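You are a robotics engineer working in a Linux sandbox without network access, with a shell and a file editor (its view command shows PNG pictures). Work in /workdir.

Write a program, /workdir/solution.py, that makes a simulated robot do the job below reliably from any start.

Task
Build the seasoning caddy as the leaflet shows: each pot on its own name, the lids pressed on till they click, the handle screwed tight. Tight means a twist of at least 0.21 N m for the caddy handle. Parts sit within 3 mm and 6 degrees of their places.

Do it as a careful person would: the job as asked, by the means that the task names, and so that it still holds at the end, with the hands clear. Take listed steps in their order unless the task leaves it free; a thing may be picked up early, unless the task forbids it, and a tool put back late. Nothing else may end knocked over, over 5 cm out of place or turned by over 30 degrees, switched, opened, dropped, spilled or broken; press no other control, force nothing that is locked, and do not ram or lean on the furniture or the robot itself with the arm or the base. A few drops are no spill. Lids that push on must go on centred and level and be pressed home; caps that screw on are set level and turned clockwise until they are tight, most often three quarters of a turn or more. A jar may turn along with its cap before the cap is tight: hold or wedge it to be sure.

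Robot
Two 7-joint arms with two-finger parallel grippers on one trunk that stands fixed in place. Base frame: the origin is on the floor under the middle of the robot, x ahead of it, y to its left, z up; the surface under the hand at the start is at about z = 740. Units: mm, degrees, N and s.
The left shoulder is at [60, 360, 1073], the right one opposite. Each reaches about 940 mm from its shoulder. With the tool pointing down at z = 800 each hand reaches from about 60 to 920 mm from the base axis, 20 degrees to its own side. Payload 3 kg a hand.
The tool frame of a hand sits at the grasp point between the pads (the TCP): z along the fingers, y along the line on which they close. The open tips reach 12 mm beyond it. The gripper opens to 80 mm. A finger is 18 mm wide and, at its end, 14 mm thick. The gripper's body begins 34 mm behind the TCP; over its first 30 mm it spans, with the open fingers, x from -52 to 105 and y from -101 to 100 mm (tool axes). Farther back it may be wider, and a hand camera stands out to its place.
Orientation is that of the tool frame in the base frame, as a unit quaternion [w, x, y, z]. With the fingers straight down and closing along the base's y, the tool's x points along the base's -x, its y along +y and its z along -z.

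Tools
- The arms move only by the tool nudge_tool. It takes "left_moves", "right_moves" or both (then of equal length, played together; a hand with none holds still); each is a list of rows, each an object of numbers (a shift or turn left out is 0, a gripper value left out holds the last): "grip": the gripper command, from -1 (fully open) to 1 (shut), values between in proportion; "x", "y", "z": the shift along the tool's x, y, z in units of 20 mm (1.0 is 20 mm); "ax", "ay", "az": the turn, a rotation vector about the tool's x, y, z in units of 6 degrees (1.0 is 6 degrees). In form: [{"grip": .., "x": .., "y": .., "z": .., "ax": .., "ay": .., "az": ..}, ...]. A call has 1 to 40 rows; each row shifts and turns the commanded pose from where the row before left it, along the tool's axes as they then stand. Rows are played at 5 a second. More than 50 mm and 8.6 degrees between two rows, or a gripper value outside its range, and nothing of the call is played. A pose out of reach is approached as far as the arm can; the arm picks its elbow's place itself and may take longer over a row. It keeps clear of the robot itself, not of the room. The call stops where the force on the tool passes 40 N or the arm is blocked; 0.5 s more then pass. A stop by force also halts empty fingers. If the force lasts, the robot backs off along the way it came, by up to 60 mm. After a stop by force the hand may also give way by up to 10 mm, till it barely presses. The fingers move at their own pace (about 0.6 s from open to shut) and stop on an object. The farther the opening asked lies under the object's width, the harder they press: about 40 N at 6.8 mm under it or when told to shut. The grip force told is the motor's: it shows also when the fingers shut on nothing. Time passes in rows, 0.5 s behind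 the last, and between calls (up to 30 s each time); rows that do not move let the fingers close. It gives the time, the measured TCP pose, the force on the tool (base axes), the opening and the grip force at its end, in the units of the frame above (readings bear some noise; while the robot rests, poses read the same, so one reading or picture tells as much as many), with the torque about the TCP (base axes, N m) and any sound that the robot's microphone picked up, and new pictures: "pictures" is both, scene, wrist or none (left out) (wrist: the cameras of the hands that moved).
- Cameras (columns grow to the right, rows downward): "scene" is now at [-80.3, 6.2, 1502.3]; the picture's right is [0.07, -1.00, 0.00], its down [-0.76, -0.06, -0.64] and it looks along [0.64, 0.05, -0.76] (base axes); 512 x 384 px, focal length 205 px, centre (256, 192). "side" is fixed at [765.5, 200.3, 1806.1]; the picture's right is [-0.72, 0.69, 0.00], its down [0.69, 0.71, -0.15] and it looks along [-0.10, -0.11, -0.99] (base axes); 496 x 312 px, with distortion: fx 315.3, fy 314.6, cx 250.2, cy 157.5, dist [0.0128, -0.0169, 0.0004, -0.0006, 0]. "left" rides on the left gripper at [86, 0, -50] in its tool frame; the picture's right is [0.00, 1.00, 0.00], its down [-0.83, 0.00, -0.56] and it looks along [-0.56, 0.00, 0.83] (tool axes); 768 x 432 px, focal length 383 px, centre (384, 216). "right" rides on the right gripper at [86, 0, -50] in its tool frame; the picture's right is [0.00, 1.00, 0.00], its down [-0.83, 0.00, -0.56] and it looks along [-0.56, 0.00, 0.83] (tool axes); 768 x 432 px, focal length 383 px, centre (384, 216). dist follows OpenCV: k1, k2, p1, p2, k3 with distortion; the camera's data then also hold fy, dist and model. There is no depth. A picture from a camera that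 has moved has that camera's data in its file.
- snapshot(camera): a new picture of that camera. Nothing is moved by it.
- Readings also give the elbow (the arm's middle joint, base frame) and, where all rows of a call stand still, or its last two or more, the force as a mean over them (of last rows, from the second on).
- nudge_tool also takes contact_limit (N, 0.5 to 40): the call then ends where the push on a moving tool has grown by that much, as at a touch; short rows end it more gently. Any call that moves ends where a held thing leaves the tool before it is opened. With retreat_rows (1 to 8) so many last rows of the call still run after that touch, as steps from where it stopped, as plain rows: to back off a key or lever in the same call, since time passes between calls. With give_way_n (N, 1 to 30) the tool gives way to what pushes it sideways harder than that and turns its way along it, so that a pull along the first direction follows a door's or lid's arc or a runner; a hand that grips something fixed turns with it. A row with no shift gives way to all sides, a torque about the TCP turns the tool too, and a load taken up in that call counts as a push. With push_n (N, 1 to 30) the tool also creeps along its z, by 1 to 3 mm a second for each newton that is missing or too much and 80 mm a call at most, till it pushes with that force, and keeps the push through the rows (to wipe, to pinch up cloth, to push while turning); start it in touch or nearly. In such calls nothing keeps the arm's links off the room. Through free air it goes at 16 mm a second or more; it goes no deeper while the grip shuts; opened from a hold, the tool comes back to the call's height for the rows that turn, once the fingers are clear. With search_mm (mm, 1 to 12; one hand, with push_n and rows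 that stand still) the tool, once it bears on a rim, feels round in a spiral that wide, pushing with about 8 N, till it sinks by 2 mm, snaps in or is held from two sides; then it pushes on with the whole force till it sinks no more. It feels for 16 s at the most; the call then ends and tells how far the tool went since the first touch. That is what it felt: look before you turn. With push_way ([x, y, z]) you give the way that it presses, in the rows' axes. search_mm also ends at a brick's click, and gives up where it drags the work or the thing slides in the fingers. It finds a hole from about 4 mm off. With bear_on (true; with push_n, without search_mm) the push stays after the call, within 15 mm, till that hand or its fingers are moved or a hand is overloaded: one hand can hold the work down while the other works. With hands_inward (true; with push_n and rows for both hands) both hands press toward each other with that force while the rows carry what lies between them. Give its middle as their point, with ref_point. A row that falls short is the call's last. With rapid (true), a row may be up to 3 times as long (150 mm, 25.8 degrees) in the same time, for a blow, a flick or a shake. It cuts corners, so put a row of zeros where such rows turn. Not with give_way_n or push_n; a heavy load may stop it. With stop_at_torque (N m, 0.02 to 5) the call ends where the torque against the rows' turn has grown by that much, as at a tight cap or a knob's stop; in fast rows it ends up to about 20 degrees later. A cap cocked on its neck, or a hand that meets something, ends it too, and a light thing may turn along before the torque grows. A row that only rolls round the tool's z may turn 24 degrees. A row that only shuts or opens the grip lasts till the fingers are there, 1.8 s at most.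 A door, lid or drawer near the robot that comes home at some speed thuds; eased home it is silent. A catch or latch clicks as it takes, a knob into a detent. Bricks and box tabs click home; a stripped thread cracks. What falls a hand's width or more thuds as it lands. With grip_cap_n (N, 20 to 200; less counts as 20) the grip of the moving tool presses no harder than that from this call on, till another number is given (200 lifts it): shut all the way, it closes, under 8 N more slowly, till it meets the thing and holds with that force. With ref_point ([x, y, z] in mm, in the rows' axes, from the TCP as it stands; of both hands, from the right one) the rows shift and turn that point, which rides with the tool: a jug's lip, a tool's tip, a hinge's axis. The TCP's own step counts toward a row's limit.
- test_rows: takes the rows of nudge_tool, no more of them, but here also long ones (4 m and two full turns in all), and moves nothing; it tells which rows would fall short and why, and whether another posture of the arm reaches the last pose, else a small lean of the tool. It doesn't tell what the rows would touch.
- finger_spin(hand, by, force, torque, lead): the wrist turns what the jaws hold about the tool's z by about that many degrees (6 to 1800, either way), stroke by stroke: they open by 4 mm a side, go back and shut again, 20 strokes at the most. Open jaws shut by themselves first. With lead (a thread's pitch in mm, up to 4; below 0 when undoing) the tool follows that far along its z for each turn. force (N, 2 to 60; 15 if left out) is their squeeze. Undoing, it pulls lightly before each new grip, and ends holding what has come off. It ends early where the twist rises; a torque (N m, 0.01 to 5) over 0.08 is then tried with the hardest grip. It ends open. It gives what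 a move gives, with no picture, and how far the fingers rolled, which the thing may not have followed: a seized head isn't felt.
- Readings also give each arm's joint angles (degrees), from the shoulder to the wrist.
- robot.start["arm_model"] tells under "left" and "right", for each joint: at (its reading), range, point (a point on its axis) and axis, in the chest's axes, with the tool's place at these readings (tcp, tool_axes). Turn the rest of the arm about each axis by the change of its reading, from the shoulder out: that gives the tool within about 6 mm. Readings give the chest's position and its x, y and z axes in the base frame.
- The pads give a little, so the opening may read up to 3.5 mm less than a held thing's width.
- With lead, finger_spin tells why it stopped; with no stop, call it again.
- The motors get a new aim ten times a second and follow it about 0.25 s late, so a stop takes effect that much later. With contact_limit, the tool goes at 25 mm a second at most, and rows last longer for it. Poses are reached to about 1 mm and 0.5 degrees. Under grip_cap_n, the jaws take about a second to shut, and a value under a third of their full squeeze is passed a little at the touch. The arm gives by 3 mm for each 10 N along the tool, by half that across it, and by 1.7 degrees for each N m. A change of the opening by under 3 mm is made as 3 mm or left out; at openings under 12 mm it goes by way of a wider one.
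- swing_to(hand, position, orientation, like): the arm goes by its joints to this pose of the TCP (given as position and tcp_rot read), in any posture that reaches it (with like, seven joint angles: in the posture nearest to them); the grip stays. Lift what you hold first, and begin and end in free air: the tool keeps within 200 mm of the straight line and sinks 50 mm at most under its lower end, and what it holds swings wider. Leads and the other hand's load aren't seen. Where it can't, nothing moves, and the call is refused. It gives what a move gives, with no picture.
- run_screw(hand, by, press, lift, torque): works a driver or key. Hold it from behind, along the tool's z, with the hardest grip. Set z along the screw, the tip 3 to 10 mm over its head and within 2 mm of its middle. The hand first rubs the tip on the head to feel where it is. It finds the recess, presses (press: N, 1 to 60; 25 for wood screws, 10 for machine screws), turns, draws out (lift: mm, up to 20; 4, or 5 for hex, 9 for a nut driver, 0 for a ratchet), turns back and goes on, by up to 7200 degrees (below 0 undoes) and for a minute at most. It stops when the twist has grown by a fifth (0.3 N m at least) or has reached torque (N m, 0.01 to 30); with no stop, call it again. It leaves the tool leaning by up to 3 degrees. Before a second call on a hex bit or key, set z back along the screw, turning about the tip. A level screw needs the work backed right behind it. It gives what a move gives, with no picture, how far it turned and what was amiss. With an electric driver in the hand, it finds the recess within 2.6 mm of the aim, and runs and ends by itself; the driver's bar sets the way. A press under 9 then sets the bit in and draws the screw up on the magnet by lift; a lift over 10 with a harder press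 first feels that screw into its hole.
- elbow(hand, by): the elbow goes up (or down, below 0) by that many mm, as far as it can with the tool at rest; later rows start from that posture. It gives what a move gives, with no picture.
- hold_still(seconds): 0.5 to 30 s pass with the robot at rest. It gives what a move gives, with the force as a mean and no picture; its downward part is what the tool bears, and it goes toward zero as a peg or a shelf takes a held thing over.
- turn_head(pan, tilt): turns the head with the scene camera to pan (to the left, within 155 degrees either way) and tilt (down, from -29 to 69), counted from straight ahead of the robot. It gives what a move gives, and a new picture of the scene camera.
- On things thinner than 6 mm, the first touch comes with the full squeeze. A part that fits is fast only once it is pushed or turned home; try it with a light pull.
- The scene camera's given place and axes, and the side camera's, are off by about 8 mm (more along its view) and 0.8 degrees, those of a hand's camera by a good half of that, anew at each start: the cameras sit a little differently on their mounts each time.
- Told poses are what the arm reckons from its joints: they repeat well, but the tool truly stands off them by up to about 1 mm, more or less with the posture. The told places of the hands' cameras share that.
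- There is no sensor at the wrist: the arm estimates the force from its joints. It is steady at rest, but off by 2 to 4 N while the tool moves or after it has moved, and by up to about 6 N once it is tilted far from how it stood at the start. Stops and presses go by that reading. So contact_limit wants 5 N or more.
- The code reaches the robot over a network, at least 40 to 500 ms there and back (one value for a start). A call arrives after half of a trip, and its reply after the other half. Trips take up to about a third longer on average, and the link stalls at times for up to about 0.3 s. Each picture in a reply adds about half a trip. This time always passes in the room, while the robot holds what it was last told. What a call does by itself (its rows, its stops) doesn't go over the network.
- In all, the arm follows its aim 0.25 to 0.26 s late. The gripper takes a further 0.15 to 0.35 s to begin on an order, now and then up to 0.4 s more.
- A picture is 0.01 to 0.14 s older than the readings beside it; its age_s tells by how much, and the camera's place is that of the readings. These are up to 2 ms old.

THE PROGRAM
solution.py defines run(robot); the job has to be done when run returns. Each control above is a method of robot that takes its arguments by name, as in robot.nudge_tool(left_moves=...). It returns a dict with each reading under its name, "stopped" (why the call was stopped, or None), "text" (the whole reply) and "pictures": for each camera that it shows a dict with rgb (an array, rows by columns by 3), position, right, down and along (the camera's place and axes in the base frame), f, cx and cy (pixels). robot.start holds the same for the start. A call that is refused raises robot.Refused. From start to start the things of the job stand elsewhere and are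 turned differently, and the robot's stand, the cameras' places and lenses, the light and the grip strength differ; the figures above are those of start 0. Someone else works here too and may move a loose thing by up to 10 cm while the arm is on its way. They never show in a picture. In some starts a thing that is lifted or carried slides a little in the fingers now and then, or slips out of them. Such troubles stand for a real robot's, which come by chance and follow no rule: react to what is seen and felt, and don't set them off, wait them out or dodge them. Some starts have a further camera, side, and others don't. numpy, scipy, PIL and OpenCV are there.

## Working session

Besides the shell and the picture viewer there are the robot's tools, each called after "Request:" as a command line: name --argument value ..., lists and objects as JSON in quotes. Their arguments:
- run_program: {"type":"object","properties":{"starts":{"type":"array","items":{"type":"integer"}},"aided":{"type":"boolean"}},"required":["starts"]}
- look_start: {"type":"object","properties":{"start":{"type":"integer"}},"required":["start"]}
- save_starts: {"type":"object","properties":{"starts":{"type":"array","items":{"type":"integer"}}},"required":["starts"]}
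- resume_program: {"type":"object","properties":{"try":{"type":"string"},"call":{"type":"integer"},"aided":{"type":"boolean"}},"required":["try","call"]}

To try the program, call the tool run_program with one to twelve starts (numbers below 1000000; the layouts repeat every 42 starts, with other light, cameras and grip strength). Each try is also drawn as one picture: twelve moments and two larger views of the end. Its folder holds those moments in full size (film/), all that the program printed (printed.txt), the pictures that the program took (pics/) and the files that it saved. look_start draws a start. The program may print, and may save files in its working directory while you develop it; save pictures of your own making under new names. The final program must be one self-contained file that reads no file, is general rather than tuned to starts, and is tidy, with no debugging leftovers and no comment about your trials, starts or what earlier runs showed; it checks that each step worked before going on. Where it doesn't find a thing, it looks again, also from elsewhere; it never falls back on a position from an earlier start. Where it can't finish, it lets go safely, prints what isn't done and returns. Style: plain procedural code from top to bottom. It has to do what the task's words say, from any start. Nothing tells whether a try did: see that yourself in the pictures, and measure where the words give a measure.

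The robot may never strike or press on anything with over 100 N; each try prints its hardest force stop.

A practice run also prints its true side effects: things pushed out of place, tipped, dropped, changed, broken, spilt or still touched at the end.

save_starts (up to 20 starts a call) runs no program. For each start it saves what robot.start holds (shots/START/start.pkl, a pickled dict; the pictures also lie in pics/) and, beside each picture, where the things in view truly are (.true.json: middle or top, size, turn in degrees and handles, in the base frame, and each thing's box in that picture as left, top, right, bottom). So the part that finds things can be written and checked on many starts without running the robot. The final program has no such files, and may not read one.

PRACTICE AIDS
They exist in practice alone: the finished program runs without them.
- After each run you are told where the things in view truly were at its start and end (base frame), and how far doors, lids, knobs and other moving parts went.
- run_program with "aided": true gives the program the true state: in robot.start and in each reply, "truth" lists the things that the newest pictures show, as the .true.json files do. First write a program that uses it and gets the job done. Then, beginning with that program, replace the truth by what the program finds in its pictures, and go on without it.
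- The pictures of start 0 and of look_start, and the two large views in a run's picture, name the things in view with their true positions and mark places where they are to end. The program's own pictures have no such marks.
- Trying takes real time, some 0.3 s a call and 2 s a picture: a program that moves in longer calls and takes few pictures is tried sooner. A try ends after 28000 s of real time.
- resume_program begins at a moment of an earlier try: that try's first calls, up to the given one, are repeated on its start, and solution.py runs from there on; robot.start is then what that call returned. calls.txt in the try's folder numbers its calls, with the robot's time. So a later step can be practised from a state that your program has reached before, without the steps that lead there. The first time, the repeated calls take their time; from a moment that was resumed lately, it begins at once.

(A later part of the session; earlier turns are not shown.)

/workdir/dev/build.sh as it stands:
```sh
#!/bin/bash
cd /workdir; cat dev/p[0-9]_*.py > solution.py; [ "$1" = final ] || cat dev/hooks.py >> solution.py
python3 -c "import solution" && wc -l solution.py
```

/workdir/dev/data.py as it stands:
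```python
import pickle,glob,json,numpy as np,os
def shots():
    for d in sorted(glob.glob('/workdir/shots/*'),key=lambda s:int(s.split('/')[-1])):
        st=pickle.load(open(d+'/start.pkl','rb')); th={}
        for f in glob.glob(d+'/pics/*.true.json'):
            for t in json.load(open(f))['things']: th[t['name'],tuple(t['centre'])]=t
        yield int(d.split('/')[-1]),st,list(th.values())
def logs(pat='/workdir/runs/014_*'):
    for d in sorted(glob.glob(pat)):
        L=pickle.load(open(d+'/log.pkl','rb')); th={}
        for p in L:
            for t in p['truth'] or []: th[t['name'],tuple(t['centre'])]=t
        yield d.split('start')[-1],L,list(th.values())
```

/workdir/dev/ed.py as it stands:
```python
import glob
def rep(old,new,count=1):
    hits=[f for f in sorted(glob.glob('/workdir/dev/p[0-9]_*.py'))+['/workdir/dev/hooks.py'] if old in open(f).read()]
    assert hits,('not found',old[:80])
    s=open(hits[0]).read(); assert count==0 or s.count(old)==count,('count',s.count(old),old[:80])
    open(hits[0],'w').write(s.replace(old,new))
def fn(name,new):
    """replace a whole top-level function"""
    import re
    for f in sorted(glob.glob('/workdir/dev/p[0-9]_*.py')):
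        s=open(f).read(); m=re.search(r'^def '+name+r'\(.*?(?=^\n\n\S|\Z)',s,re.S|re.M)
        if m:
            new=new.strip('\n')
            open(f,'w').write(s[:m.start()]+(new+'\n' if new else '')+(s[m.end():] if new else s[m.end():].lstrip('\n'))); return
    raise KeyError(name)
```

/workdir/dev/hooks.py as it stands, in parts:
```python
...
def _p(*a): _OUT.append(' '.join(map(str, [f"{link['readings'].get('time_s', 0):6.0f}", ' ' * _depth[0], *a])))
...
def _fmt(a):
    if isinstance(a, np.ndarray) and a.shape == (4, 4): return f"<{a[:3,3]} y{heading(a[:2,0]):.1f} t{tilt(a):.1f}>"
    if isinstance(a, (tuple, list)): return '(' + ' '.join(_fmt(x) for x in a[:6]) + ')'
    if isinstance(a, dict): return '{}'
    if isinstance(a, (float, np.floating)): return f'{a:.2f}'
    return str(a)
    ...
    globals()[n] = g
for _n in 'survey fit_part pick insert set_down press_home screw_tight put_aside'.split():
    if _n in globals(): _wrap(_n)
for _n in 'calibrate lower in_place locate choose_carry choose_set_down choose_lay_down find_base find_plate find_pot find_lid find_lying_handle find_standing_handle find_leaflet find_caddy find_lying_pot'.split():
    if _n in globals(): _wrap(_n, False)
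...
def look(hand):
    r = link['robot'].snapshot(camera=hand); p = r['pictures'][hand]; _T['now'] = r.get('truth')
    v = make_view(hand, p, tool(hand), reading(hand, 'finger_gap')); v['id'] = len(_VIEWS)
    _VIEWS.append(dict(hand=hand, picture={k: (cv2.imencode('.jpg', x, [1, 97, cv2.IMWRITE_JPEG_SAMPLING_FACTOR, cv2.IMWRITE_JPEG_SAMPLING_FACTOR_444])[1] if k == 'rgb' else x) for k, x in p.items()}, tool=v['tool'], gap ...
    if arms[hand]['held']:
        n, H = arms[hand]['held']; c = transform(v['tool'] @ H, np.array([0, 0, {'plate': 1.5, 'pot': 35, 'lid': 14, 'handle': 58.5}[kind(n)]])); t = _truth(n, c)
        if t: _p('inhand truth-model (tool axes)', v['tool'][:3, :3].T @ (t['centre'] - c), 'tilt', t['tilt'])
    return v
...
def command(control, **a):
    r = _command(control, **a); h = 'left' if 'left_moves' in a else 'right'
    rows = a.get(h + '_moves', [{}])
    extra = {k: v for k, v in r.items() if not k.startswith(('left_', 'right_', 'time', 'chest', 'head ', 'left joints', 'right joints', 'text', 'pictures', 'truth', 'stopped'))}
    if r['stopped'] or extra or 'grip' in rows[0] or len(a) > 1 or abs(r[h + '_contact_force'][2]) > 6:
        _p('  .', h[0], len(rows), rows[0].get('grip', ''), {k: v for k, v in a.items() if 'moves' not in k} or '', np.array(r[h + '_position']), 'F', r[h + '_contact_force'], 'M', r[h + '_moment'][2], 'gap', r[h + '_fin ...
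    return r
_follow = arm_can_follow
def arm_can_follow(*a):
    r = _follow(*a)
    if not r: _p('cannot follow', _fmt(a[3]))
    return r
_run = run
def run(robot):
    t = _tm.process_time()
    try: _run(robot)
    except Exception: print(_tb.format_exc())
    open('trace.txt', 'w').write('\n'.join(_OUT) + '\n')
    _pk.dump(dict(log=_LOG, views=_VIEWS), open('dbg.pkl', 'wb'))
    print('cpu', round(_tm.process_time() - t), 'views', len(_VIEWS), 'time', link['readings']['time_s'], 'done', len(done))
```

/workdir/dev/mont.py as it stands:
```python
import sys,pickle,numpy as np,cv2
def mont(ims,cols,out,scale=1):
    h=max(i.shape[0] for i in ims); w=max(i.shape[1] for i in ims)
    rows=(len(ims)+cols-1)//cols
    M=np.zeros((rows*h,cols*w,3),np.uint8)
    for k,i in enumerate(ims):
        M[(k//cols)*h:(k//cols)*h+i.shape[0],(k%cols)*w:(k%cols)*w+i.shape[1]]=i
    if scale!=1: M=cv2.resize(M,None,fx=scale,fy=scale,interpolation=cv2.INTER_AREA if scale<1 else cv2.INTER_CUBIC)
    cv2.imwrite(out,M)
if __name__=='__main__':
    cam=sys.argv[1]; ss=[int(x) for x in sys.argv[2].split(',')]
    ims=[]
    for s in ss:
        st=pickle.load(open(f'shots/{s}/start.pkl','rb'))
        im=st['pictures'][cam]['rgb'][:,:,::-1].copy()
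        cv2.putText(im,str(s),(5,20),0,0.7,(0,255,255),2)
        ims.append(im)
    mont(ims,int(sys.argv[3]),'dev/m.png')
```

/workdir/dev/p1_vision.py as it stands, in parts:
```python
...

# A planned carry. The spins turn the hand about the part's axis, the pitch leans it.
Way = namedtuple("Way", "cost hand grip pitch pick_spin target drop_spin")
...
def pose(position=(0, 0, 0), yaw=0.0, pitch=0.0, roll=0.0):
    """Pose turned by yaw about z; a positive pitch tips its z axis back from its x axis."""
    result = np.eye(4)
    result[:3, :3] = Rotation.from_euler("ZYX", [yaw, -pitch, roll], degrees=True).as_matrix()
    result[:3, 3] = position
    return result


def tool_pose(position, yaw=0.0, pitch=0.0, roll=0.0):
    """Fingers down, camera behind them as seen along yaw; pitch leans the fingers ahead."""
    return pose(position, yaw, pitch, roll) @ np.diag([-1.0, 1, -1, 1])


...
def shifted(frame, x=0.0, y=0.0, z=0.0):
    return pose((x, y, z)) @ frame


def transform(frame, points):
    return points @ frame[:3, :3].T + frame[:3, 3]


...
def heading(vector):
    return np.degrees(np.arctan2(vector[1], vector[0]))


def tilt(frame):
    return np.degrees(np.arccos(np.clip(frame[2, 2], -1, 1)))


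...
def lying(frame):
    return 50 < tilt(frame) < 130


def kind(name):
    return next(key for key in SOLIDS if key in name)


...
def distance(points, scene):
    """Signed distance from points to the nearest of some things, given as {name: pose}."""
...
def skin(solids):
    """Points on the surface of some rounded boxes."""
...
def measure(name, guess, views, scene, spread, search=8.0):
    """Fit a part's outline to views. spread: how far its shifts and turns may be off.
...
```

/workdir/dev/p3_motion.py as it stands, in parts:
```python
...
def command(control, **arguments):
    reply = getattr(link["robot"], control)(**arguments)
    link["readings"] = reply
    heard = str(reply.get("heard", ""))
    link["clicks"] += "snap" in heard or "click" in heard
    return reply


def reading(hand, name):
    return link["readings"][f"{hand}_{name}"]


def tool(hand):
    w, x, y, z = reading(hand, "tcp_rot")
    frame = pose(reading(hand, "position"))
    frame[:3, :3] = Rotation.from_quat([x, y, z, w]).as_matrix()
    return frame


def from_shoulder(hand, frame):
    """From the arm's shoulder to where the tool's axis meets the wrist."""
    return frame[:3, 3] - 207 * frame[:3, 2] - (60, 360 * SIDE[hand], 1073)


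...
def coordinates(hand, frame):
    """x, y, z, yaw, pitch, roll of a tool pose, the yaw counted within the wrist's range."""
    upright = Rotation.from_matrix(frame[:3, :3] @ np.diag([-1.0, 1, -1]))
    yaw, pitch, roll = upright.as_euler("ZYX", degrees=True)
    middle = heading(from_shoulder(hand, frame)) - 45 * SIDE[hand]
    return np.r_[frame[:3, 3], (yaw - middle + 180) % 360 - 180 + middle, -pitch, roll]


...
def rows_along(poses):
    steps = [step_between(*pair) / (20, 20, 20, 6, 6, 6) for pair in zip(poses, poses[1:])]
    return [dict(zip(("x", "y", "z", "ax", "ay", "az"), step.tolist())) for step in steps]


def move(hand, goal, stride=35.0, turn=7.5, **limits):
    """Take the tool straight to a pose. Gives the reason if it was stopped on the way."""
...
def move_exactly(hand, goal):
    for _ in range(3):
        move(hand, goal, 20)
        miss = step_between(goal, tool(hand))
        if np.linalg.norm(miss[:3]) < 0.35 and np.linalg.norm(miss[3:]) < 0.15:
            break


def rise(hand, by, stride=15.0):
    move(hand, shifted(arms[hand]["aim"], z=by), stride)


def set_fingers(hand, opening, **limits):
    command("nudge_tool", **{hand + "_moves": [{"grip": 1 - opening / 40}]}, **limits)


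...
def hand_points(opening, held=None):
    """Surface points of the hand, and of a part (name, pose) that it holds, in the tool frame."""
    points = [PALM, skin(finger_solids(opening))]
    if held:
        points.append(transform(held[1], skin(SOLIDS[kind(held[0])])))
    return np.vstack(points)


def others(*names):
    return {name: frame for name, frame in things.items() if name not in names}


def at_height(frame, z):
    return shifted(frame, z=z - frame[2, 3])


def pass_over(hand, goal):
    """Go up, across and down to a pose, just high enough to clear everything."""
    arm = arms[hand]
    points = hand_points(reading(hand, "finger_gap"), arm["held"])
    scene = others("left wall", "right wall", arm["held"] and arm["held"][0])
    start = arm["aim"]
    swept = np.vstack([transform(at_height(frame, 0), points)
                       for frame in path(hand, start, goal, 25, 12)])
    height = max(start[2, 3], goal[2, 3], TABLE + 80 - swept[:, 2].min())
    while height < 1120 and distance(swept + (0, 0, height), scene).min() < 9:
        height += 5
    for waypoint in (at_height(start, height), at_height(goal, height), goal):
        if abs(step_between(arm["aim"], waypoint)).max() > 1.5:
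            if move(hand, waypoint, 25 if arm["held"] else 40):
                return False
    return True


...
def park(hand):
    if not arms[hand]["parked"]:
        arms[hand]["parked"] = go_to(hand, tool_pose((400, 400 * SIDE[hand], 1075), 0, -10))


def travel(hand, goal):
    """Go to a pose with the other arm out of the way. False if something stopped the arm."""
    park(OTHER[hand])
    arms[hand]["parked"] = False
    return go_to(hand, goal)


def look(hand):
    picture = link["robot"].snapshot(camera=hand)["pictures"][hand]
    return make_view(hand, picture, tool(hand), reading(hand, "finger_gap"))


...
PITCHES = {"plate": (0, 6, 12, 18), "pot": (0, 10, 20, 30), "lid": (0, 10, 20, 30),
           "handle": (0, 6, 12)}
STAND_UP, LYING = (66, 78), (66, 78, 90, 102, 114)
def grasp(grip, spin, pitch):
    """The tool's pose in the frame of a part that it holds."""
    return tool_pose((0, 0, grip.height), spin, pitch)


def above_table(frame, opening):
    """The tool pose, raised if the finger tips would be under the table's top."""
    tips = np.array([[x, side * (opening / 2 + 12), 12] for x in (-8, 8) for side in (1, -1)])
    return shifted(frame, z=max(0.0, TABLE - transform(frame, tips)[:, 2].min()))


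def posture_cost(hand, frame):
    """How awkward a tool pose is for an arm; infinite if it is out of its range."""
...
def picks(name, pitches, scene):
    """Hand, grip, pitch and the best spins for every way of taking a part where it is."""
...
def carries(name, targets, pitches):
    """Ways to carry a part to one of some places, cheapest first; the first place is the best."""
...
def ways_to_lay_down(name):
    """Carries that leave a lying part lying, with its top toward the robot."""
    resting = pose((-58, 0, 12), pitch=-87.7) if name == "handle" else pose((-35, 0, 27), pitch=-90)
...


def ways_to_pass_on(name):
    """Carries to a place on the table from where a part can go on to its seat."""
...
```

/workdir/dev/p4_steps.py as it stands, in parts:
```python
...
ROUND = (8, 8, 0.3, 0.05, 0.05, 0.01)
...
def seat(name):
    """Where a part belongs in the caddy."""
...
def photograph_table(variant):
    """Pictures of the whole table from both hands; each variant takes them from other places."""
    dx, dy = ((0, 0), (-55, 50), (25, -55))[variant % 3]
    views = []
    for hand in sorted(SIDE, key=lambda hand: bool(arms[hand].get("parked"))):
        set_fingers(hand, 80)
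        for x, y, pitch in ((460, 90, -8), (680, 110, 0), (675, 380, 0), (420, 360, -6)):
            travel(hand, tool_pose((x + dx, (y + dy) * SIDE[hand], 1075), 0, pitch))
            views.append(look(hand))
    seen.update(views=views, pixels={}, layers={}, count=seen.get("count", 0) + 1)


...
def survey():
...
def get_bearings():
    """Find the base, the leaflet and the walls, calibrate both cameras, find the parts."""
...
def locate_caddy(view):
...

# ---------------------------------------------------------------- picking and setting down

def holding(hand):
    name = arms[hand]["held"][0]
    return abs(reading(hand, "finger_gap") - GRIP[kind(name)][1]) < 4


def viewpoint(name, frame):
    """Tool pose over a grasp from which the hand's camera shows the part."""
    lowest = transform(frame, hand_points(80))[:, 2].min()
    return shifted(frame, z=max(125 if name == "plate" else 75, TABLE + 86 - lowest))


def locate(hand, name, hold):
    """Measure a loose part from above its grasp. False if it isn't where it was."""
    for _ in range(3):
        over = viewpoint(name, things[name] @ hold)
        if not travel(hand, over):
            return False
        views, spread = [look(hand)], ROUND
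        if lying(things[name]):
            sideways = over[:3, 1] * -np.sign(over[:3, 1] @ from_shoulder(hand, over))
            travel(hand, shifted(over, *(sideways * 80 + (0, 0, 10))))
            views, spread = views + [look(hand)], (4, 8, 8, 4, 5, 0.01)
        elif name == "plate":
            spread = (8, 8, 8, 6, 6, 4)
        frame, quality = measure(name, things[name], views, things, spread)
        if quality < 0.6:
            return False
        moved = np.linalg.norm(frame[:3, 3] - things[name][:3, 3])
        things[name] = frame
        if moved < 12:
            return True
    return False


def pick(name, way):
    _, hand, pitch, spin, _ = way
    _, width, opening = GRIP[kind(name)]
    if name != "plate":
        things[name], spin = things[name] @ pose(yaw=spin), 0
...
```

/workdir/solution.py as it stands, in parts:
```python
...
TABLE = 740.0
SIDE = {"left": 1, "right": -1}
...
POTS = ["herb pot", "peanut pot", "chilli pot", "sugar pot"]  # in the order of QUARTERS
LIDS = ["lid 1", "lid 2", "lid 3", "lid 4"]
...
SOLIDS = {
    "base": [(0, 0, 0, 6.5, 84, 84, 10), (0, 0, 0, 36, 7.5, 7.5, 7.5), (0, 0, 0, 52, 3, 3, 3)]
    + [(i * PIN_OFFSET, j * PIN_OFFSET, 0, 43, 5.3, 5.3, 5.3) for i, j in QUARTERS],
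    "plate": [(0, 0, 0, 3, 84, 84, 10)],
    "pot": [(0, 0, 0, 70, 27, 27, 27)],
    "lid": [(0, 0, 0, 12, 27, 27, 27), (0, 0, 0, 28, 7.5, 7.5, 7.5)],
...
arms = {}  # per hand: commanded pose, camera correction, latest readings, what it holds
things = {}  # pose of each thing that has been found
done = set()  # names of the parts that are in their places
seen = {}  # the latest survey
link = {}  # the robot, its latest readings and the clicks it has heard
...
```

```bash
cd /workdir/dev; python3 - <<'E'
s=open('old_p4.txt').read()
head=s[:s.index('# ---------------------------------------------------------------- picking and setting down')]
open('p4_steps.py','w').write(head+'''# ---------------------------------------------------------------- picking and setting down

def holding(hand):
    held = arms[hand]["held"]
    return bool(held) and abs(reading(hand, "finger_gap") - held.width) < 4


def locate(hand, name, hold):
    """Measure a part from above its grasp. False if it isn't where it was."""
    for _ in range(3):
        frame = things[name] @ hold
        lowest = transform(frame, hand_points(reading(hand, "finger_gap")))[:, 2].min()
        over = shifted(frame, z=max(125 if name == "plate" else 75, TABLE + 82 - lowest))
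        if not travel(hand, over):
            return False
        views, spread = [look(hand)], ROUND
        if lying(things[name]):
            sideways = over[:3, 1] * -np.sign(over[:3, 1] @ from_shoulder(hand, over))
            travel(hand, shifted(over, *(sideways * 70 + (0, 0, 10))))
            views, spread = views + [look(hand)], (4, 8, 8, 4, 5, 0.01)
        elif name == "plate":
            spread = (8, 8, 8, 6, 6, 4)
        frame, quality = measure(name, things[name], views, things, spread)
        if quality < 0.6:
            return False
        moved = np.linalg.norm(frame[:3, 3] - things[name][:3, 3])
        things[name] = frame
        if moved < 12:
            return travel(hand, at_height(frame @ hold, over[2, 3]))
    return False


def take_hold(name, way):
    """Come down on a part, feeling for anything in the way, and shut the fingers on it."""
    hand, grip, spin = way.hand, way.grip, way.pick_spin
    if name != "plate":
        things[name], spin = things[name] @ pose(yaw=spin), 0
    hold = grasp(grip, spin, way.pitch)
    set_fingers(hand, grip.opening, grip_cap_n=200)
    if not locate(hand, name, hold):
        return False
    wanted = things[name] @ hold
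    goal = above_table(wanted, grip.opening)
    to_table = goal[2, 3] > wanted[2, 3]
    move_exactly(hand, at_height(goal, arms[hand]["aim"][2, 3]))
    touched = move(hand, shifted(goal, z=10), 5, contact_limit=7)
    if not touched:
        touched = move(hand, shifted(goal, z=-2.5 * to_table), 1.2, contact_limit=5)
    if touched:
        rise(hand, 1)
    short = tool(hand)[2, 3] - wanted[2, 3]
    if short < (12.5 if name == "plate" else 8):
        set_fingers(hand, 0)
        in_hand = np.linalg.inv(shifted(wanted, z=short)) @ things[name]
        arms[hand]["held"] = Held(name, in_hand, grip.width)
    if not holding(hand):
        let_go(hand, grip.opening)
    return holding(hand)


def measure_held(hand, view):
    """See how the part sits in the fingers now."""
    held = arms[hand]["held"]
    spread = {"plate": (3, 3, 3, 3, 3, 1), "handle": (2, 1, 2, 0.4, 4, 0.01)}.get(
        kind(held.name), (2, 1, 2, 0.1, 1, 0.01))
    frame, quality = measure(held.name, view["tool"] @ held.pose, [view], {}, spread, 4)
    if quality > 0.6:
        arms[hand]["held"] = held._replace(pose=np.linalg.inv(view["tool"]) @ frame)


def pick(name, way):
    if not take_hold(name, way):
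        return False
    rise(way.hand, 25, 5)
    if not holding(way.hand):
        let_go(way.hand, way.grip.opening)
    elif not lying(things[name]):
        measure_held(way.hand, look(way.hand))
    return holding(way.hand)


def let_go(hand, opening):
    """Open the fingers and draw back upward."""
    arms[hand]["held"] = None
    set_fingers(hand, opening)
    rise(hand, 45, 8)


def tool_for(hand, place, spin):
    """Tool pose that puts the held part at a place, with the hand turned by spin on it."""
    name, in_hand, _ = arms[hand]["held"]
    turn = spin - heading(np.linalg.inv(in_hand)[:3, 1]) + 90
    if name == "plate":
        turn = 90 * round(turn / 90)
    return place @ pose(yaw=turn) @ np.linalg.inv(in_hand)


def lower(hand, goal, start, spare):
    """Feel the way down from start mm over a pose to spare mm under it; gives the height left."""
    move_exactly(hand, shifted(goal, z=start))
    move(hand, shifted(goal, z=-spare), 2, contact_limit=6)
    return tool(hand)[2, 3] - goal[2, 3]


def release_gently(hand):
    """Lower what the hand holds till it bears on something, and let it go there."""
    held = arms[hand]["held"]
    if holding(hand):
        aim = arms[hand]["aim"]
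        lowest = transform(aim, hand_points(held.width, held))[:, 2].min()
        move(hand, shifted(aim, z=TABLE - lowest - 8), 2.5, contact_limit=6)
        rise(hand, 1)
        set_fingers(hand, held.width + 4)
        things[held.name] = tool(hand) @ held.pose
    let_go(hand, 80 if held is None else min(80, max(held.width + 16, 50 * (held.name == "handle"))))


def set_down(hand, place, spin):
    """Put the held part on the table. False if it didn't get there."""
    name, _, width = arms[hand]["held"]
    above = shifted(above_table(tool_for(hand, place, spin), width), z=18)
    arrived = travel(hand, above) and holding(hand)
    if arrived:
        move_exactly(hand, above)
    release_gently(hand)
    if arrived:
        things[name] = place
    return arrived


def pass_on(name, ways):
    """Bring a part to another place on the table."""
    return bool(ways) and pick(name, ways[0]) and set_down(ways[0].hand, *ways[0][-2:])


# ---------------------------------------------------------------- assembling

# Per part: height over its seat of the look before, height where feeling starts, height under
# which it has gone in, and the distance between tries.
ENTRY = {"plate": (85, 20, 6.0, 1.1), "pot": (85, 38, 8.0, 1.8), "lid": (60, 14, 4.0, 1.4),
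         "handle": (75, 20, 8.0, 1.4)}


def take_aim(hand, name, spin):
    """From above the caddy, see the held part and its seat together. Gives the tool's goal."""
    over = shifted(tool_for(hand, seat(name), spin), z=ENTRY[kind(name)][0])
    if not (travel(hand, over) and holding(hand)):
        return None
    view = look(hand)
    measure_held(hand, view)
    things[name] = view["tool"] @ arms[hand]["held"].pose
    if not locate_caddy(view):
        return None
    place = seat(name)
    if name in LIDS:
        pot = POTS[LIDS.index(name)]
        rim, quality = measure(pot, seat(pot), [view], things, (0.6, 0.6, 0.3, 0.05, 0.05, 0.01), 1.5)
        if quality > 0.6:
            place[:2, 3] = rim[:2, 3]
    return tool_for(hand, place, spin)


def insert(hand, name, spin):
    """Lower the held part into its seat, trying round the aim where it meets a rim."""
    _, start, inside, spacing = ENTRY[kind(name)]
    for radius, bearings in ((0, [0]), (1, [0, 120, 240]), (0, [0]), (1, [60, 180, 300]),
                             (2, [30, 150, 270]), (2, [90, 210, 330])):
        goal = take_aim(hand, name, spin)
        if goal is None:
            return False
        move(hand, at_height(goal, arms[hand]["aim"][2, 3]))
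        for bearing in bearings:
            trial = shifted(goal, *(pose(yaw=bearing)[:2, 0] * radius * spacing))
            left = lower(hand, trial, start, 0.5 if name == "handle" else 3)
            if left < inside or not holding(hand):
                return holding(hand)
    return False


def step_down(hand, by):
    """A small step of the commanded pose, which may lie inside what the tool presses on."""
    level = arms[hand]["aim"]
    rows = rows_along([shifted(level, z=-z) for z in np.linspace(0, by, 4)])
    return command("nudge_tool", **{hand + "_moves": rows})["stopped"]


def press_home(hand, clicks):
    """Press a lid step by step till it clicks, then take the pressure off."""
    for _ in range(18):
        if link["clicks"] > clicks or reading(hand, "contact_force")[2] > 37 or step_down(hand, 1.5):
            break
    for _ in range(4):
        push = reading(hand, "contact_force")[2]
        if push > 6:
            step_down(hand, 0.33 * (2 - push))
    arms[hand]["aim"] = tool(hand)
    return link["clicks"] > clicks


def stroke(hand, knob, yaws, pitch, speed, squeeze, limit):
    """Grip the knob at one yaw and turn it to another. Gives the turn, and if the twist rose."""
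    set_fingers(hand, 44)
    move(hand, tool_pose(knob, yaws[0], pitch), turn=8.4)
    move_exactly(hand, tool_pose(knob, yaws[0], pitch))
    set_fingers(hand, 0, grip_cap_n=squeeze)
    knob[2] -= (yaws[0] - yaws[1]) / 360
    stopped = move(hand, tool_pose(knob, yaws[1], pitch), turn=speed, stop_at_torque=limit)
    return yaws[0] - coordinates(hand, tool(hand))[3], bool(stopped)


def screw_tight(hand):
    """Turn the handle clockwise, stroke by stroke, till the wrist feels it tight."""
    handle = tool(hand) @ arms[hand]["held"].pose
    knob = np.r_[things["base"][:2, 3], handle[2, 3] + GRIPS["handle"][0].height]
    ahead = heading(from_shoulder(hand, tool(hand)))
    pitch = min(PITCHES["handle"], key=lambda pitch: max(
        posture_cost(hand, tool_pose(knob, ahead + yaw, pitch)) for yaw in (-35, 35)))
    sweep = 35 if pitch else 85
    turned, tight = 0.0, False
    while turned < 2400 and not tight:
        turn, tight = stroke(hand, knob, (ahead + sweep, ahead - sweep), pitch, 6, 22, 0.25)
        turned += max(turn, 20)
        if not holding(hand):
            return False
    for squeeze in (24, 32):
        turn, tight = stroke(hand, knob, (ahead + 30, ahead), pitch, 0.7, squeeze, 0.32)
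        if tight:
            move(hand, tool_pose(knob, ahead + 20 - turn, pitch), turn=0.7)
            break
    return tight and holding(hand)


def fasten(hand, name, clicks):
    """Make the held part fast in its seat, let it go and check it."""
    fast = True
    if name in LIDS:
        fast = press_home(hand, clicks)
    elif name == "handle":
        fast = screw_tight(hand)
    else:
        rise(hand, 1)
    let_go(hand, arms[hand]["held"].width + 11)
    rise(hand, 50 if name == "plate" else 30)
    if sits_in_place(look(hand), name) and fast:
        things[name] = seat(name)
        done.add(name)
    return name in done


def sits_in_place(view, name):
    """Does the picture show the part where it belongs?"""
    if name == "plate":
        frame, quality = measure(name, seat(name), [view], {}, (5, 5, 5, 3, 3, 2))
        return quality > 0.5 and tilt(frame) < 1.5 and abs(frame[2, 3] - seat(name)[2, 3]) < 2
    locate_caddy(view)
    frame, quality = measure(name, seat(name), [view], others(name), (3, 3, 3, 0.3, 0.3, 0.01), 3)
    return True


def fit_part(name):
    """One go at putting a part in its seat. False if the table has to be looked over again."""
    if name not in things:
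        return False
    ways = [] if lying(things[name]) else carries(name, [seat(name)], PITCHES[kind(name)])
    if not ways:
        return pass_on(name, ways_to_pass_on(name))
    way, clicks = ways[0], link["clicks"]
    if not pick(name, way):
        return False
    source, spin = things[name], way.pick_spin if name == "plate" else 0
    if insert(way.hand, name, way.drop_spin):
        return fasten(way.hand, name, clicks)
    if holding(way.hand):
        set_down(way.hand, source, spin)
    else:
        let_go(way.hand, way.grip.opening)
    return False


def handle_in_the_way(name):
    """Does the handle rest on this part, or lie too near the caddy to be gripped in the end?"""
    if name == "handle" or not {name, "handle"} <= set(things) or not lying(things["handle"]):
        return False
    axis = transform(things["handle"], np.c_[np.zeros((20, 2)), np.linspace(0, 117, 20)])
    axis[:, 2] = things[name][2, 3] + 2
    finished = {**things, **{part: seat(part) for part in ["plate"] + POTS + LIDS}}
    costs = [places[0][0] for *_, places in picks("handle", LYING, finished)]
    return distance(axis, {name: things[name]}).min() < 8 or min(costs, default=np.inf) > 45


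def take_handiest_lid(name):
    """The lids are all alike: give this name to the loose one that is easiest to bring over."""
    def cost(lid):
        return min([way.cost for way in carries(lid, [seat(name)], PITCHES["lid"])] + [1e3])

    loose = [lid for lid in LIDS if lid in things and lid not in done]
    if loose:
        best = min(loose, key=cost)
        frame, former = things.pop(best), things.pop(name, None)
        things[name] = frame
        if former is not None:
            things[best] = former


def work_on(name):
    """Up to three goes at a part, with a new look at the table after each that fails."""
    for _ in range(3):
        if name in LIDS:
            take_handiest_lid(name)
        ways = ways_to_lay_down("handle") if handle_in_the_way(name) else []
        if (ways and not pass_on("handle", ways)) or not fit_part(name):
            survey()
        if name in done:
            return


def assemble():
    for step in (["plate"], POTS, LIDS, ["handle"]):
        if "handle" in step:
            survey()
        for name in sorted(step, key=lambda name: -seat(name)[0, 3]) * 3:
            if name not in done:
                work_on(name)
        if not done.issuperset(step):
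            return


def run(robot):
    for record in (arms, things, done, seen):
        record.clear()
    link.update(robot=robot, readings=robot.start, clicks=0)
    for hand in SIDE:
        arms[hand] = {"aim": tool(hand), "correction": np.eye(4), "held": None, "parked": False}
    try:
        if get_bearings():
            assemble()
    except robot.Refused as refusal:
        print("The robot refused a call:", refusal)
    for hand in SIDE:
        if arms[hand]["held"]:
            release_gently(hand)
        park(hand)
    missing = [name for name in ["plate"] + POTS + LIDS + ["handle"] if name not in done]
    print("Not done: " + ", ".join(missing) if missing else "The caddy is built.")
''')
from ed import *
rep('''# A planned carry.''','''# A part in the hand, with its pose in the tool frame.
Held = namedtuple("Held", "name pose width")

# A planned carry.''')
rep('''    """Surface points of the hand, and of a part (name, pose) that it holds, in the tool frame."""''','''    """Surface points of the hand, and of a part that it holds, in the tool frame."""''')
rep('transform(held[1], skin(SOLIDS[kind(held[0])]))','transform(held.pose, skin(SOLIDS[kind(held.name)]))')
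rep('arm["held"] and arm["held"][0]','arm["held"] and arm["held"].name')
rep('''((0, 0), (-55, 50), (25, -55))[variant % 3]''','''((0, 0), (-55, -25), (25, -60))[variant % 3]''')
rep('bool(arms[hand].get("parked"))','arms[hand]["parked"]')
# hooks
rep("'survey fit_part pick insert set_down press_home screw_tight put_aside'","'survey fit_part pick insert set_down press_home screw_tight pass_on'")
rep("'calibrate lower in_place locate choose_carry choose_set_down choose_lay_down","'calibrate lower sits_in_place locate stroke swing")
rep("n, H = arms[hand]['held']","n, H, _ = arms[hand]['held']")
rep("held=arms[hand]['held'], corr","held=arms[hand]['held'] and tuple(arms[hand]['held']), corr")
rep('''_follow = arm_can_follow
def arm_can_follow(*a):
    r = _follow(*a)
    if not r: _p('cannot follow', _fmt(a[3]))
    return r
''','')
rep("for x in a[:6])","for x in a[:7])")
rep('''    extra = {k: v for k, v in r.items() if not k.startswith((''','''    h = a.get('hand', h)
    if 'right wall' in things:
        gap = r['right_elbow'][1] - things['right wall'][1, 3] - 100
        if gap < _T.get('elbow', 1e9): _T['elbow'] = gap
    if r['stopped']: r2 = r['stopped']; r2 = 'touch' if 'changed by as much' in r2 else r2
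    if r['stopped'] and r2 != 'touch' and 'torque' not in r2: _T.setdefault('odd', []).append(f"{r['time_s']:.0f} {r2[15:90]}")
    extra = {k: v for k, v in r.items() if not k.startswith(('stops so', 'hardest', ''')
rep("(r['stopped'] or '')[:150]","(r['stopped'] and r2 or '')[:110]")
rep("if 'moves' not in k} or ''","if 'moves' not in k and k not in ('position', 'orientation', 'like')} or ''")
rep("'done', len(done))","'done', len(done), 'elbow', round(_T.get('elbow', 0)), 'surveys', seen.get('count'), *_T.get('odd', [])[:3])")
E
./build.sh
cat > plan.py <<'E'
exec(open('vt.py').read())
import sys
def handle_pose(t):
    # knob end is along 'yaw' reversed (checked against measured poses)
    return None
for s,st,th in shots():
    if s>41: continue
    d={t['name']:t for t in th}
    p=d.get('caddy well plate'); b=d['caddy base']; h=d.get('caddy handle')
    print(s,'base',b['centre'][:2],'r',round(min(np.hypot(b['centre'][0]-60,abs(b['centre'][1])-360),1e9)),'plate',p and p['centre'],p and p['tilt'],'r',p and round(np.hypot(p['centre'][0]-60,abs(p['centre'][1])-360)),'| h',h and (h['centre'],h['yaw'],h['tilt']), 'db', h and round(np.hypot(*(np.array(h['centre'])-b['centre'])[:2])))
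E
python3 plan.py | sed 's/\.0//g'
```

```text
1312 solution.py
0 base [723, 199] r 682 plate [530, -132, 755] 0 r 522 | h ([387, -83, 754], 106, 88) db 439
1 base [507, 41] r 549 plate [683, -265, 755] 0 r 630 | h ([738, -462, 754], 125, 88) db 554
2 base [496, 19] r 554 plate [760, -302, 741] 0 r 702 | h ([674, -143, 760], 172, 95) db 241
3 base [718, 4] r 748 plate [642, -216, 755] 0 r 600 | h ([704, -419, 759], 37, 94) db 423
4 base [656, 193] r 619 plate [439, -111, 741] 0 r 453 | h ([642, -341, 754], -93, 88) db 534
5 base [693, 103] r 683 plate [478, 5, 741] 0 r 548 | h ([560, -421, 754], 167, 88) db 541
6 base [741, -34] r 755 plate [680, -270, 755] 0 r 626 | h ([799, -418, 754], 28, 88) db 388
7 base [720, 19] r 743 plate [680, -270, 755] 0 r 626 | h ([651, -149, 755], -166, 88) db 182
8 base [587, 31] r 621 plate [609, -193, 752] 6 r 574 | h ([808, -430, 754], -80, 87) db 511
9 base [791, -71] r 786 plate [429, -151, 741] 0 r 424 | h ([779, -231, 754], 10, 88) db 160
10 base [670, 130] r 652 plate [424, 59, 741] 0 r 472 | h ([481, -342, 754], 147, 88) db 508
11 base [701, -10] r 730 plate [536, -241, 755] 0 r 491 | h ([538, -469, 754], -165, 88) db 487
12 base [630, -83] r 634 plate [608, -298, 755] 0 r 551 | h ([842, -425, 754], -78, 87) db 402
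13 base [678, -2] r 714 plate [541, -220, 755] 0 r 501 | h ([528, -444, 754], 167, 88) db 467
14 base [674, 22] r 701 plate [617, -193, 755] 0 r 581 | h ([730, -430, 754], -3, 88) db 455
15 base [784, -78] r 777 plate [482, -283, 741] 0 r 429 | h ([778, -413, 754], 24, 87) db 335
16 base [715, -30] r 733 plate [712, -262, 755] 0 r 659 | h ([533, -227, 754], 165, 88) db 268
17 base [666, -78] r 668 plate [611, -307, 755] 0 r 554 | h ([680, -501, 754], -42, 87) db 423
18 base [552, -33] r 591 plate [823, -379, 741] 0 r 763 | h ([490, -203, 754], -173, 88) db 181
19 base [664, 91] r 661 plate [558, -111, 741] 0 r 557 | h ([821, -208, 754], -78, 88) db 338
20 base [670, 80] r 671 plate [815, -266, 741] 0 r 761 | h ([612, -17, 754], -89, 87) db 113
21 base [668, 122] r 653 plate [425, -10, 741] 0 r 506 | h ([796, -54, 754], 4, 88) db 218
22 base [566, -102] r 568 plate [623, -318, 755] 0 r 565 | h ([687, -549, 754], -36, 88) db 463
23 base [801, 42] r 806 plate [684, -168, 755] 0 r 653 | h ([799, -276, 754], 94, 87) db 318
24 base [650, -77] r 654 plate [577, -275, 755] 0 r 524 | h ([624, -499, 754], -37, 88) db 423
25 base [670, 30] r 694 plate [735, -157, 751] 7 r 705 | h ([449, -325, 754], -101, 88) db 418
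26 base [753, -37] r 765 plate [636, -263, 755] 0 r 584 | h ([874, -379, 754], -44, 88) db 363
27 base [720, 80] r 717 plate [634, -123, 754] 6 r 621 | h ([612, -345, 754], 176, 88) db 439
28 base [729, 59] r 734 plate [469, -145, 741] 0 r 462 | h ([594, -431, 754], -88, 88) db 508
29 base [478, 32] r 531 plate [587, -284, 755] 0 r 532 | h ([459, -257, 762], -171, 97) db 290
30 base [748, -36] r 760 plate [763, -270, 755] 0 r 709 | h ([759, -491, 754], -75, 88) db 455
31 base [664, -76] r 667 plate [589, -284, 754] 5 r 534 | h ([818, -240, 754], 1, 88) db 225
32 base [641, 35] r 666 plate [507, -191, 755] 7 r 478 | h ([778, -370, 754], -7, 87) db 428
33 base [710, 142] r 686 plate [555, -109, 750] 5 r 555 | h ([789, -256, 754], -3, 87) db 406
34 base [723, 0] r 754 plate [634, -198, 755] 0 r 596 | h ([746, -492, 754], -87, 88) db 493
35 base [696, 33] r 715 plate [441, -142, 741] 0 r 439 | h ([802, -233, 754], 3, 88) db 286
36 base [531, 8] r 588 plate [630, -220, 755] 0 r 587 | h ([543, -374, 754], 23, 87) db 382
37 base [682, 5] r 716 plate [586, -218, 755] 0 r 545 | h ([751, -358, 754], 67, 87) db 369
38 base [480, 87] r 501 plate [563, -151, 755] 0 r 545 | h ([599, -351, 754], -132, 88) db 454
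39 base [564, 5] r 616 plate [618, -213, 755] 0 r 577 | h ([722, -454, 754], -98, 87) db 485
40 base [666, 127] r 649 plate [477, -96, 754] 7 r 494 | h ([759, -194, 754], 8, 87) db 334
41 base [712, 11] r 740 plate [464, -224, 741] 0 r 426 | h ([682, -456, 754], -35, 87) db 468
```

Request:
run_program --starts '[36,7,2,23]' --aided true

```text
start 36: the program ran to its end; ended at 662 s after 407 calls; force stops 0; side effects: none; picture: runs/021_start36/film.png
truly, at the start (base frame, mm): caddy base middle [531.0, 8.0, 766.0], turned -114.0 degrees; caddy well plate middle [630.0, -220.0, 755.0], turned -90.0 degrees; chilli seasoning pot middle [655.0, 378.0, 775.0], turned -68.0 degrees; sugar seasoning pot middle [874.0, 308.0, 775.0], turned -37.0 degrees; peanut seasoning pot middle [722.0, 239.0, 775.0], turned -94.0 degrees; herb seasoning pot middle [483.0, 195.0, 775.0], turned 58.0 degrees; seasoning pot lid middle [748.0, -21.0, 754.0], turned 124.0 degrees; seasoning pot lid middle [615.0, 226.0, 754.0], turned 59.0 degrees; seasoning pot lid middle [757.0, -368.0, 754.0], turned 162.0 degrees; seasoning pot lid middle [777.0, -229.0, 754.0], turned 40.0 degrees; caddy handle middle [543.0, -374.0, 754.0], turned 23.0 degrees; wooden plate rest middle [630.0, -220.0, 747.0], turned -90.0 degrees; wooden peg stand middle [620.0, -355.0, 751.0], turned -90.0 degrees
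truly, at the end (base frame, mm): caddy base middle [531.0, 8.0, 766.0], turned -114.0 degrees; caddy well plate middle [531.0, 8.0, 777.0], turned -114.0 degrees; chilli seasoning pot middle [509.0, 64.0, 782.0], turned -107.0 degrees; sugar seasoning pot middle [709.0, 255.0, 767.0], turned 175.0 degrees; peanut seasoning pot middle [587.0, 30.0, 782.0], turned -118.0 degrees; herb seasoning pot middle [553.0, -47.0, 782.0], turned 49.0 degrees; seasoning pot lid middle [748.0, -21.0, 754.0], turned 124.0 degrees; seasoning pot lid middle [615.0, 226.0, 754.0], turned 59.0 degrees; seasoning pot lid middle [757.0, -368.0, 754.0], turned 162.0 degrees; seasoning pot lid middle [777.0, -229.0, 754.0], turned 40.0 degrees; caddy handle middle [543.0, -374.0, 754.0], turned 23.0 degrees; wooden peg stand middle [620.0, -355.0, 751.0], turned -90.0 degrees; wooden plate rest middle [630.0, -219.0, 747.0], turned -90.0 degrees
Not done: sugar pot, lid 1, lid 2, lid 3, lid 4, handle
cpu 65 views 114 time 661.7 done 4 elbow 187 surveys 10 289 12 (left hand): the held thing left the tool; the commanded pose is now the

start 7: the program ran to its end; ended at 1005 s after 536 calls; force stops 0; side effects: none; picture: runs/021_start7/film.png
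truly, at the start (base frame, mm): caddy base middle [720.0, 19.0, 766.0], turned -79.0 degrees; caddy well plate middle [680.0, -270.0, 755.0], turned -90.0 degrees; chilli seasoning pot middle [742.0, 252.0, 775.0], turned 159.0 degrees; sugar seasoning pot middle [526.0, 75.0, 775.0], turned 19.0 degrees; peanut seasoning pot middle [643.0, 265.0, 775.0], turned -122.0 degrees; herb seasoning pot middle [683.0, 364.0, 775.0], turned 95.0 degrees; seasoning pot lid middle [541.0, -194.0, 754.0], turned -179.0 degrees; seasoning pot lid middle [526.0, -104.0, 754.0], turned -7.0 degrees; seasoning pot lid middle [817.0, -189.0, 754.0], turned -104.0 degrees; seasoning pot lid middle [852.0, -400.0, 754.0], turned -58.0 degrees; caddy handle middle [651.0, -149.0, 755.0], turned -166.0 degrees; wooden plate rest middle [680.0, -270.0, 747.0], turned -90.0 degrees; wooden peg stand middle [670.0, -405.0, 751.0], turned -90.0 degrees
truly, at the end (base frame, mm): caddy base middle [722.0, 18.0, 766.0], turned -79.0 degrees; caddy well plate middle [722.0, 17.0, 777.0], turned -79.0 degrees; chilli seasoning pot middle [673.0, 50.0, 782.0], turned 142.0 degrees; sugar seasoning pot middle [688.0, -33.0, 782.0], turned 2.0 degrees; peanut seasoning pot middle [755.0, 66.0, 782.0], turned -171.0 degrees; herb seasoning pot middle [772.0, -16.0, 782.0], turned 164.0 degrees; seasoning pot lid middle [755.0, 66.0, 824.0], turned -153.0 degrees; seasoning pot lid middle [688.0, -33.0, 824.0], turned 5.0 degrees; seasoning pot lid middle [772.0, -16.0, 824.0], turned -94.0 degrees; seasoning pot lid middle [673.0, 50.0, 824.0], turned -17.0 degrees; caddy handle middle [722.0, 18.0, 837.0], turned 85.0 degrees; wooden peg stand middle [670.0, -405.0, 751.0], turned -90.0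 degrees
The caddy is built.
cpu 51 views 68 time 1004.5 done 10 elbow 172 surveys 2

start 2: the program ran to its end; ended at 620 s after 365 calls; force stops 0; side effects: none; picture: runs/021_start2/film.png
truly, at the start (base frame, mm): caddy base middle [496.0, 19.0, 766.0], turned -67.0 degrees; caddy well plate middle [760.0, -302.0, 741.0], turned -1.0 degrees; chilli seasoning pot middle [798.0, 272.0, 775.0], turned 67.0 degrees; sugar seasoning pot middle [577.0, 328.0, 775.0], turned -81.0 degrees; peanut seasoning pot middle [590.0, 243.0, 775.0], turned 104.0 degrees; herb seasoning pot middle [689.0, 107.0, 775.0], turned -97.0 degrees; seasoning pot lid middle [779.0, 129.0, 754.0], turned -65.0 degrees; seasoning pot lid middle [461.0, 209.0, 754.0], turned -160.0 degrees; seasoning pot lid middle [733.0, -79.0, 754.0], turned 120.0 degrees; seasoning pot lid middle [711.0, 23.0, 754.0], turned -31.0 degrees; caddy handle middle [674.0, -143.0, 760.0], turned 172.0 degrees; wooden plate rest middle [615.0, -210.0, 747.0], turned -97.0 degrees; wooden peg stand middle [620.0, -355.0, 751.0], turned -90.0 degrees
truly, at the end (base frame, mm): caddy base middle [495.0, 19.0, 766.0], turned -67.0 degrees; caddy well plate middle [494.0, 20.0, 777.0], turned 23.0 degrees; chilli seasoning pot middle [439.0, 43.0, 782.0], turned 105.0 degrees; sugar seasoning pot middle [471.0, -36.0, 782.0], turned -87.0 degrees; peanut seasoning pot middle [656.0, 309.0, 767.0], turned 136.0 degrees; herb seasoning pot middle [549.0, -2.0, 782.0], turned -118.0 degrees; seasoning pot lid middle [779.0, 129.0, 754.0], turned -65.0 degrees; seasoning pot lid middle [461.0, 209.0, 754.0], turned -160.0 degrees; seasoning pot lid middle [733.0, -79.0,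 754.0], turned 120.0 degrees; seasoning pot lid middle [711.0, 23.0, 754.0], turned -31.0 degrees; caddy handle middle [674.0, -143.0, 760.0], turned 172.0 degrees; wooden peg stand middle [620.0, -355.0, 751.0], turned -90.0 degrees; wooden plate rest middle [615.0, -210.0, 747.0], turned -97.0 degrees
Not done: peanut pot, lid 1, lid 2, lid 3, lid 4, handle
cpu 63 views 106 time 619.6 done 4 elbow 174 surveys 10 211 3 (left hand): the held thing left the tool; the commanded pose is now the

start 23: the program ran to its end; ended at 904 s after 601 calls; force stops 0; side effects: none; picture: runs/021_start23/film.png
truly, at the start (base frame, mm): caddy base middle [801.0, 42.0, 766.0], turned -84.0 degrees; caddy well plate middle [684.0, -168.0, 755.0], turned -89.0 degrees; chilli seasoning pot middle [607.0, 78.0, 775.0], turned -10.0 degrees; sugar seasoning pot middle [757.0, 261.0, 775.0], turned 80.0 degrees; peanut seasoning pot middle [716.0, 437.0, 775.0], turned 157.0 degrees; herb seasoning pot middle [640.0, 180.0, 775.0], turned 88.0 degrees; seasoning pot lid middle [511.0, 29.0, 754.0], turned 148.0 degrees; seasoning pot lid middle [831.0, 362.0, 754.0], turned -48.0 degrees; seasoning pot lid middle [607.0, -22.0, 754.0], turned -22.0 degrees; seasoning pot lid middle [848.0, -231.0, 754.0], turned 159.0 degrees; caddy handle middle [799.0, -276.0, 754.0], turned 94.0 degrees; wooden plate rest middle [684.0, -168.0, 747.0], turned -89.0 degrees; wooden peg stand middle [715.0, -350.0, 751.0], turned -71.0 degrees
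truly, at the end (base frame, mm): caddy base middle [801.0, 42.0, 766.0], turned -84.0 degrees; caddy well plate middle [802.0, 41.0, 777.0], turned -84.0 degrees; chilli seasoning pot middle [757.0, 79.0, 782.0], turned -19.0 degrees; sugar seasoning pot middle [765.0, -4.0, 782.0], turned 146.0 degrees; peanut seasoning pot middle [840.0, 86.0, 782.0], turned -153.0 degrees; herb seasoning pot middle [849.0, 3.0, 782.0], turned -86.0 degrees; seasoning pot lid middle [849.0, 3.0, 824.0], turned -11.0 degrees; seasoning pot lid middle [840.0, 86.0, 824.0], turned -72.0 degrees; seasoning pot lid middle [765.0, -4.0, 824.0], turned -32.0 degrees; seasoning pot lid middle [757.0, 79.0, 824.0], turned 135.0 degrees; caddy handle middle [538.0, 3.0, 798.0], turned -106.0 degrees
Not done: handle
cpu 89 views 134 time 904.3 done 9 elbow 147 surveys 10
```

```bash
cd /workdir/runs; for s in 36 2; do grep -B14 -A4 "left the tool" 021_start$s/trace.txt | cut -c1-220; echo; done; grep -h inhand 021*/trace.txt | awk '{print}' | grep -E "[2-9]\.[0-9 ]|[0-9]{2}\.[0-9 ].*tilt|tilt [2-9]" | cut -c1-100 | head -30
```

```text
   265   < sits_in_place {} = True
   265  < fit_part = True
   265  > fit_part sugar pot
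   265   > pick sugar pot (48.25 left (58 54 78) 10 345 <[475.9 -13.6 747. ] y-114.1 t0.0> 300)
   267      . l 1 -0.95 {'grip_cap_n': 200} [510.6  62.6 881.6] F [-0.1, -2.4, 0.6] M -0.21 gap 78.0 0.0  
   271     measure  sugar pot #32 q0.77 step [-2.1 -0.9  0.2  0.   0.  -0. ] at [875.2 307.2 775.2] tilt 0.0 truth-est [-1.2  0.8 -0.2] tilt 0
   272    < locate left = True
   278      . l 13  {'contact_limit': 7} [875.2 307.4 808.4] F [-0.1, -0.3, 0.8] M 0.02 gap 78.0 0.1  
   281      . l 9  {'contact_limit': 5} [874.9 307.3 797.9] F [-0.8, -0.6, 1.1] M 0.05 gap 78.0 0.2  
   282      . l 1 1.0  [874.9 307.3 797.9] F [-0.9, -0.8, 1.0] M 0.04 gap 53.2 31.1  
   284    inhand truth-model (tool axes) [ 0.8 -0.6  0.4] tilt 0
   284    measure HELD sugar pot #33 q0.00 step [ 0. -0.  0. -0. -0.  0.] at [874.9 307.4 800.5] tilt 0.3 truth-est [-0.9 -0.4 -0.5] tilt 0
   284   < pick = True
   284   > insert left sugar pot 300
   289      . l 22   [668.3 142.8 888.7] F [1.2, -0.4, -0.8] M 0.05 gap 0.0 23.8 stopped in row 12 (left hand): the held thing left the tool; the commanded pose is now the measured one 
   289   < insert = False
   291     . l 1 -0.95  [668.3 142.6 888.5] F [1.3, -0.6, -0.7] M 0.04 gap 78.0 0.0  
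   293  < fit_part = False
   293  > survey

   190   < sits_in_place {} = True
   190  < fit_part = True
   190  > fit_part peanut pot
   190   > pick peanut pot (14.61 left (58 54 78) -10 330 <[515.4  75.  747. ] y-66.7 t0.0> 15)
   193      . l 1 -0.95 {'grip_cap_n': 200} [550.9  -3.3 882.9] F [0.0, 1.3, -1.8] M -0.08 gap 78.5 0.1  
   196     measure  peanut pot #24 q1.00 step [-0.3 -1.9  0.1  0.   0.  -0. ] at [588.8 243.5 775.1] tilt 0.0 truth-est [ 1.2 -0.5 -0.1] tilt 0
   198    < locate left = True
   202      . l 14  {'contact_limit': 7} [588.9 244.1 807.9] F [-0.5, 1.3, 1.6] M 0.04 gap 78.5 0.1  
   205      . l 9  {'contact_limit': 5} [588.9 243.6 797.8] F [-0.1, 0.0, 0.5] M 0.02 gap 78.5 0.1  
   207      . l 1 1.0  [588.9 243.7 797.8] F [0.5, 0.0, 0.8] M 0.0 gap 53.5 34.7  
   209    inhand truth-model (tool axes) [-0.8 -0.4 -0.4] tilt 0
   209    measure HELD peanut pot #25 q0.60 step [ 0.3 -0.5  0.2  0.  -0.7 -0. ] at [588.1 243.4 800. ] tilt 0.7 truth-est [ 0.9 -0.4  0. ] tilt 0
   209   < pick = True
   209   > insert left peanut pot 15
   211      . l 3   [589.3 243.6 889.5] F [1.1, 0.3, -2.0] M -0.05 gap 31.2 0.1 stopped in row 3 (left hand): the held thing left the tool; the commanded pose is now the measured one 
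   211   < insert = False
   212     . l 1 -0.95  [589.3 243.7 889.6] F [0.7, 0.4, -2.3] M -0.02 gap 78.2 0.1  
   214  < fit_part = False
   214  > survey

   176    inhand truth-model (tool axes) [-2.9  1.9  4.2] tilt 3
   266    inhand truth-model (tool axes) [-0.3 -0.2  2.3] tilt 2
   298    inhand truth-model (tool axes) [ 2.2 -0.3  1.1] tilt 0
   306    inhand truth-model (tool axes) [ 1.7 -0.6  0. ] tilt 2
   354    inhand truth-model (tool axes) [ 2.6 -0.5  1.1] tilt 0
   612    inhand truth-model (tool axes) [ 0.6 -1.   0.8] tilt 2
   118    inhand truth-model (tool axes) [ 2.   0.7 -1.2] tilt 1
   161    inhand truth-model (tool axes) [-2.3  1.6  3.7] tilt 3
   276    inhand truth-model (tool axes) [-1.4 -0.4  0.5] tilt 2
   433    inhand truth-model (tool axes) [ 2.1 -0.6  0.8] tilt 0
```

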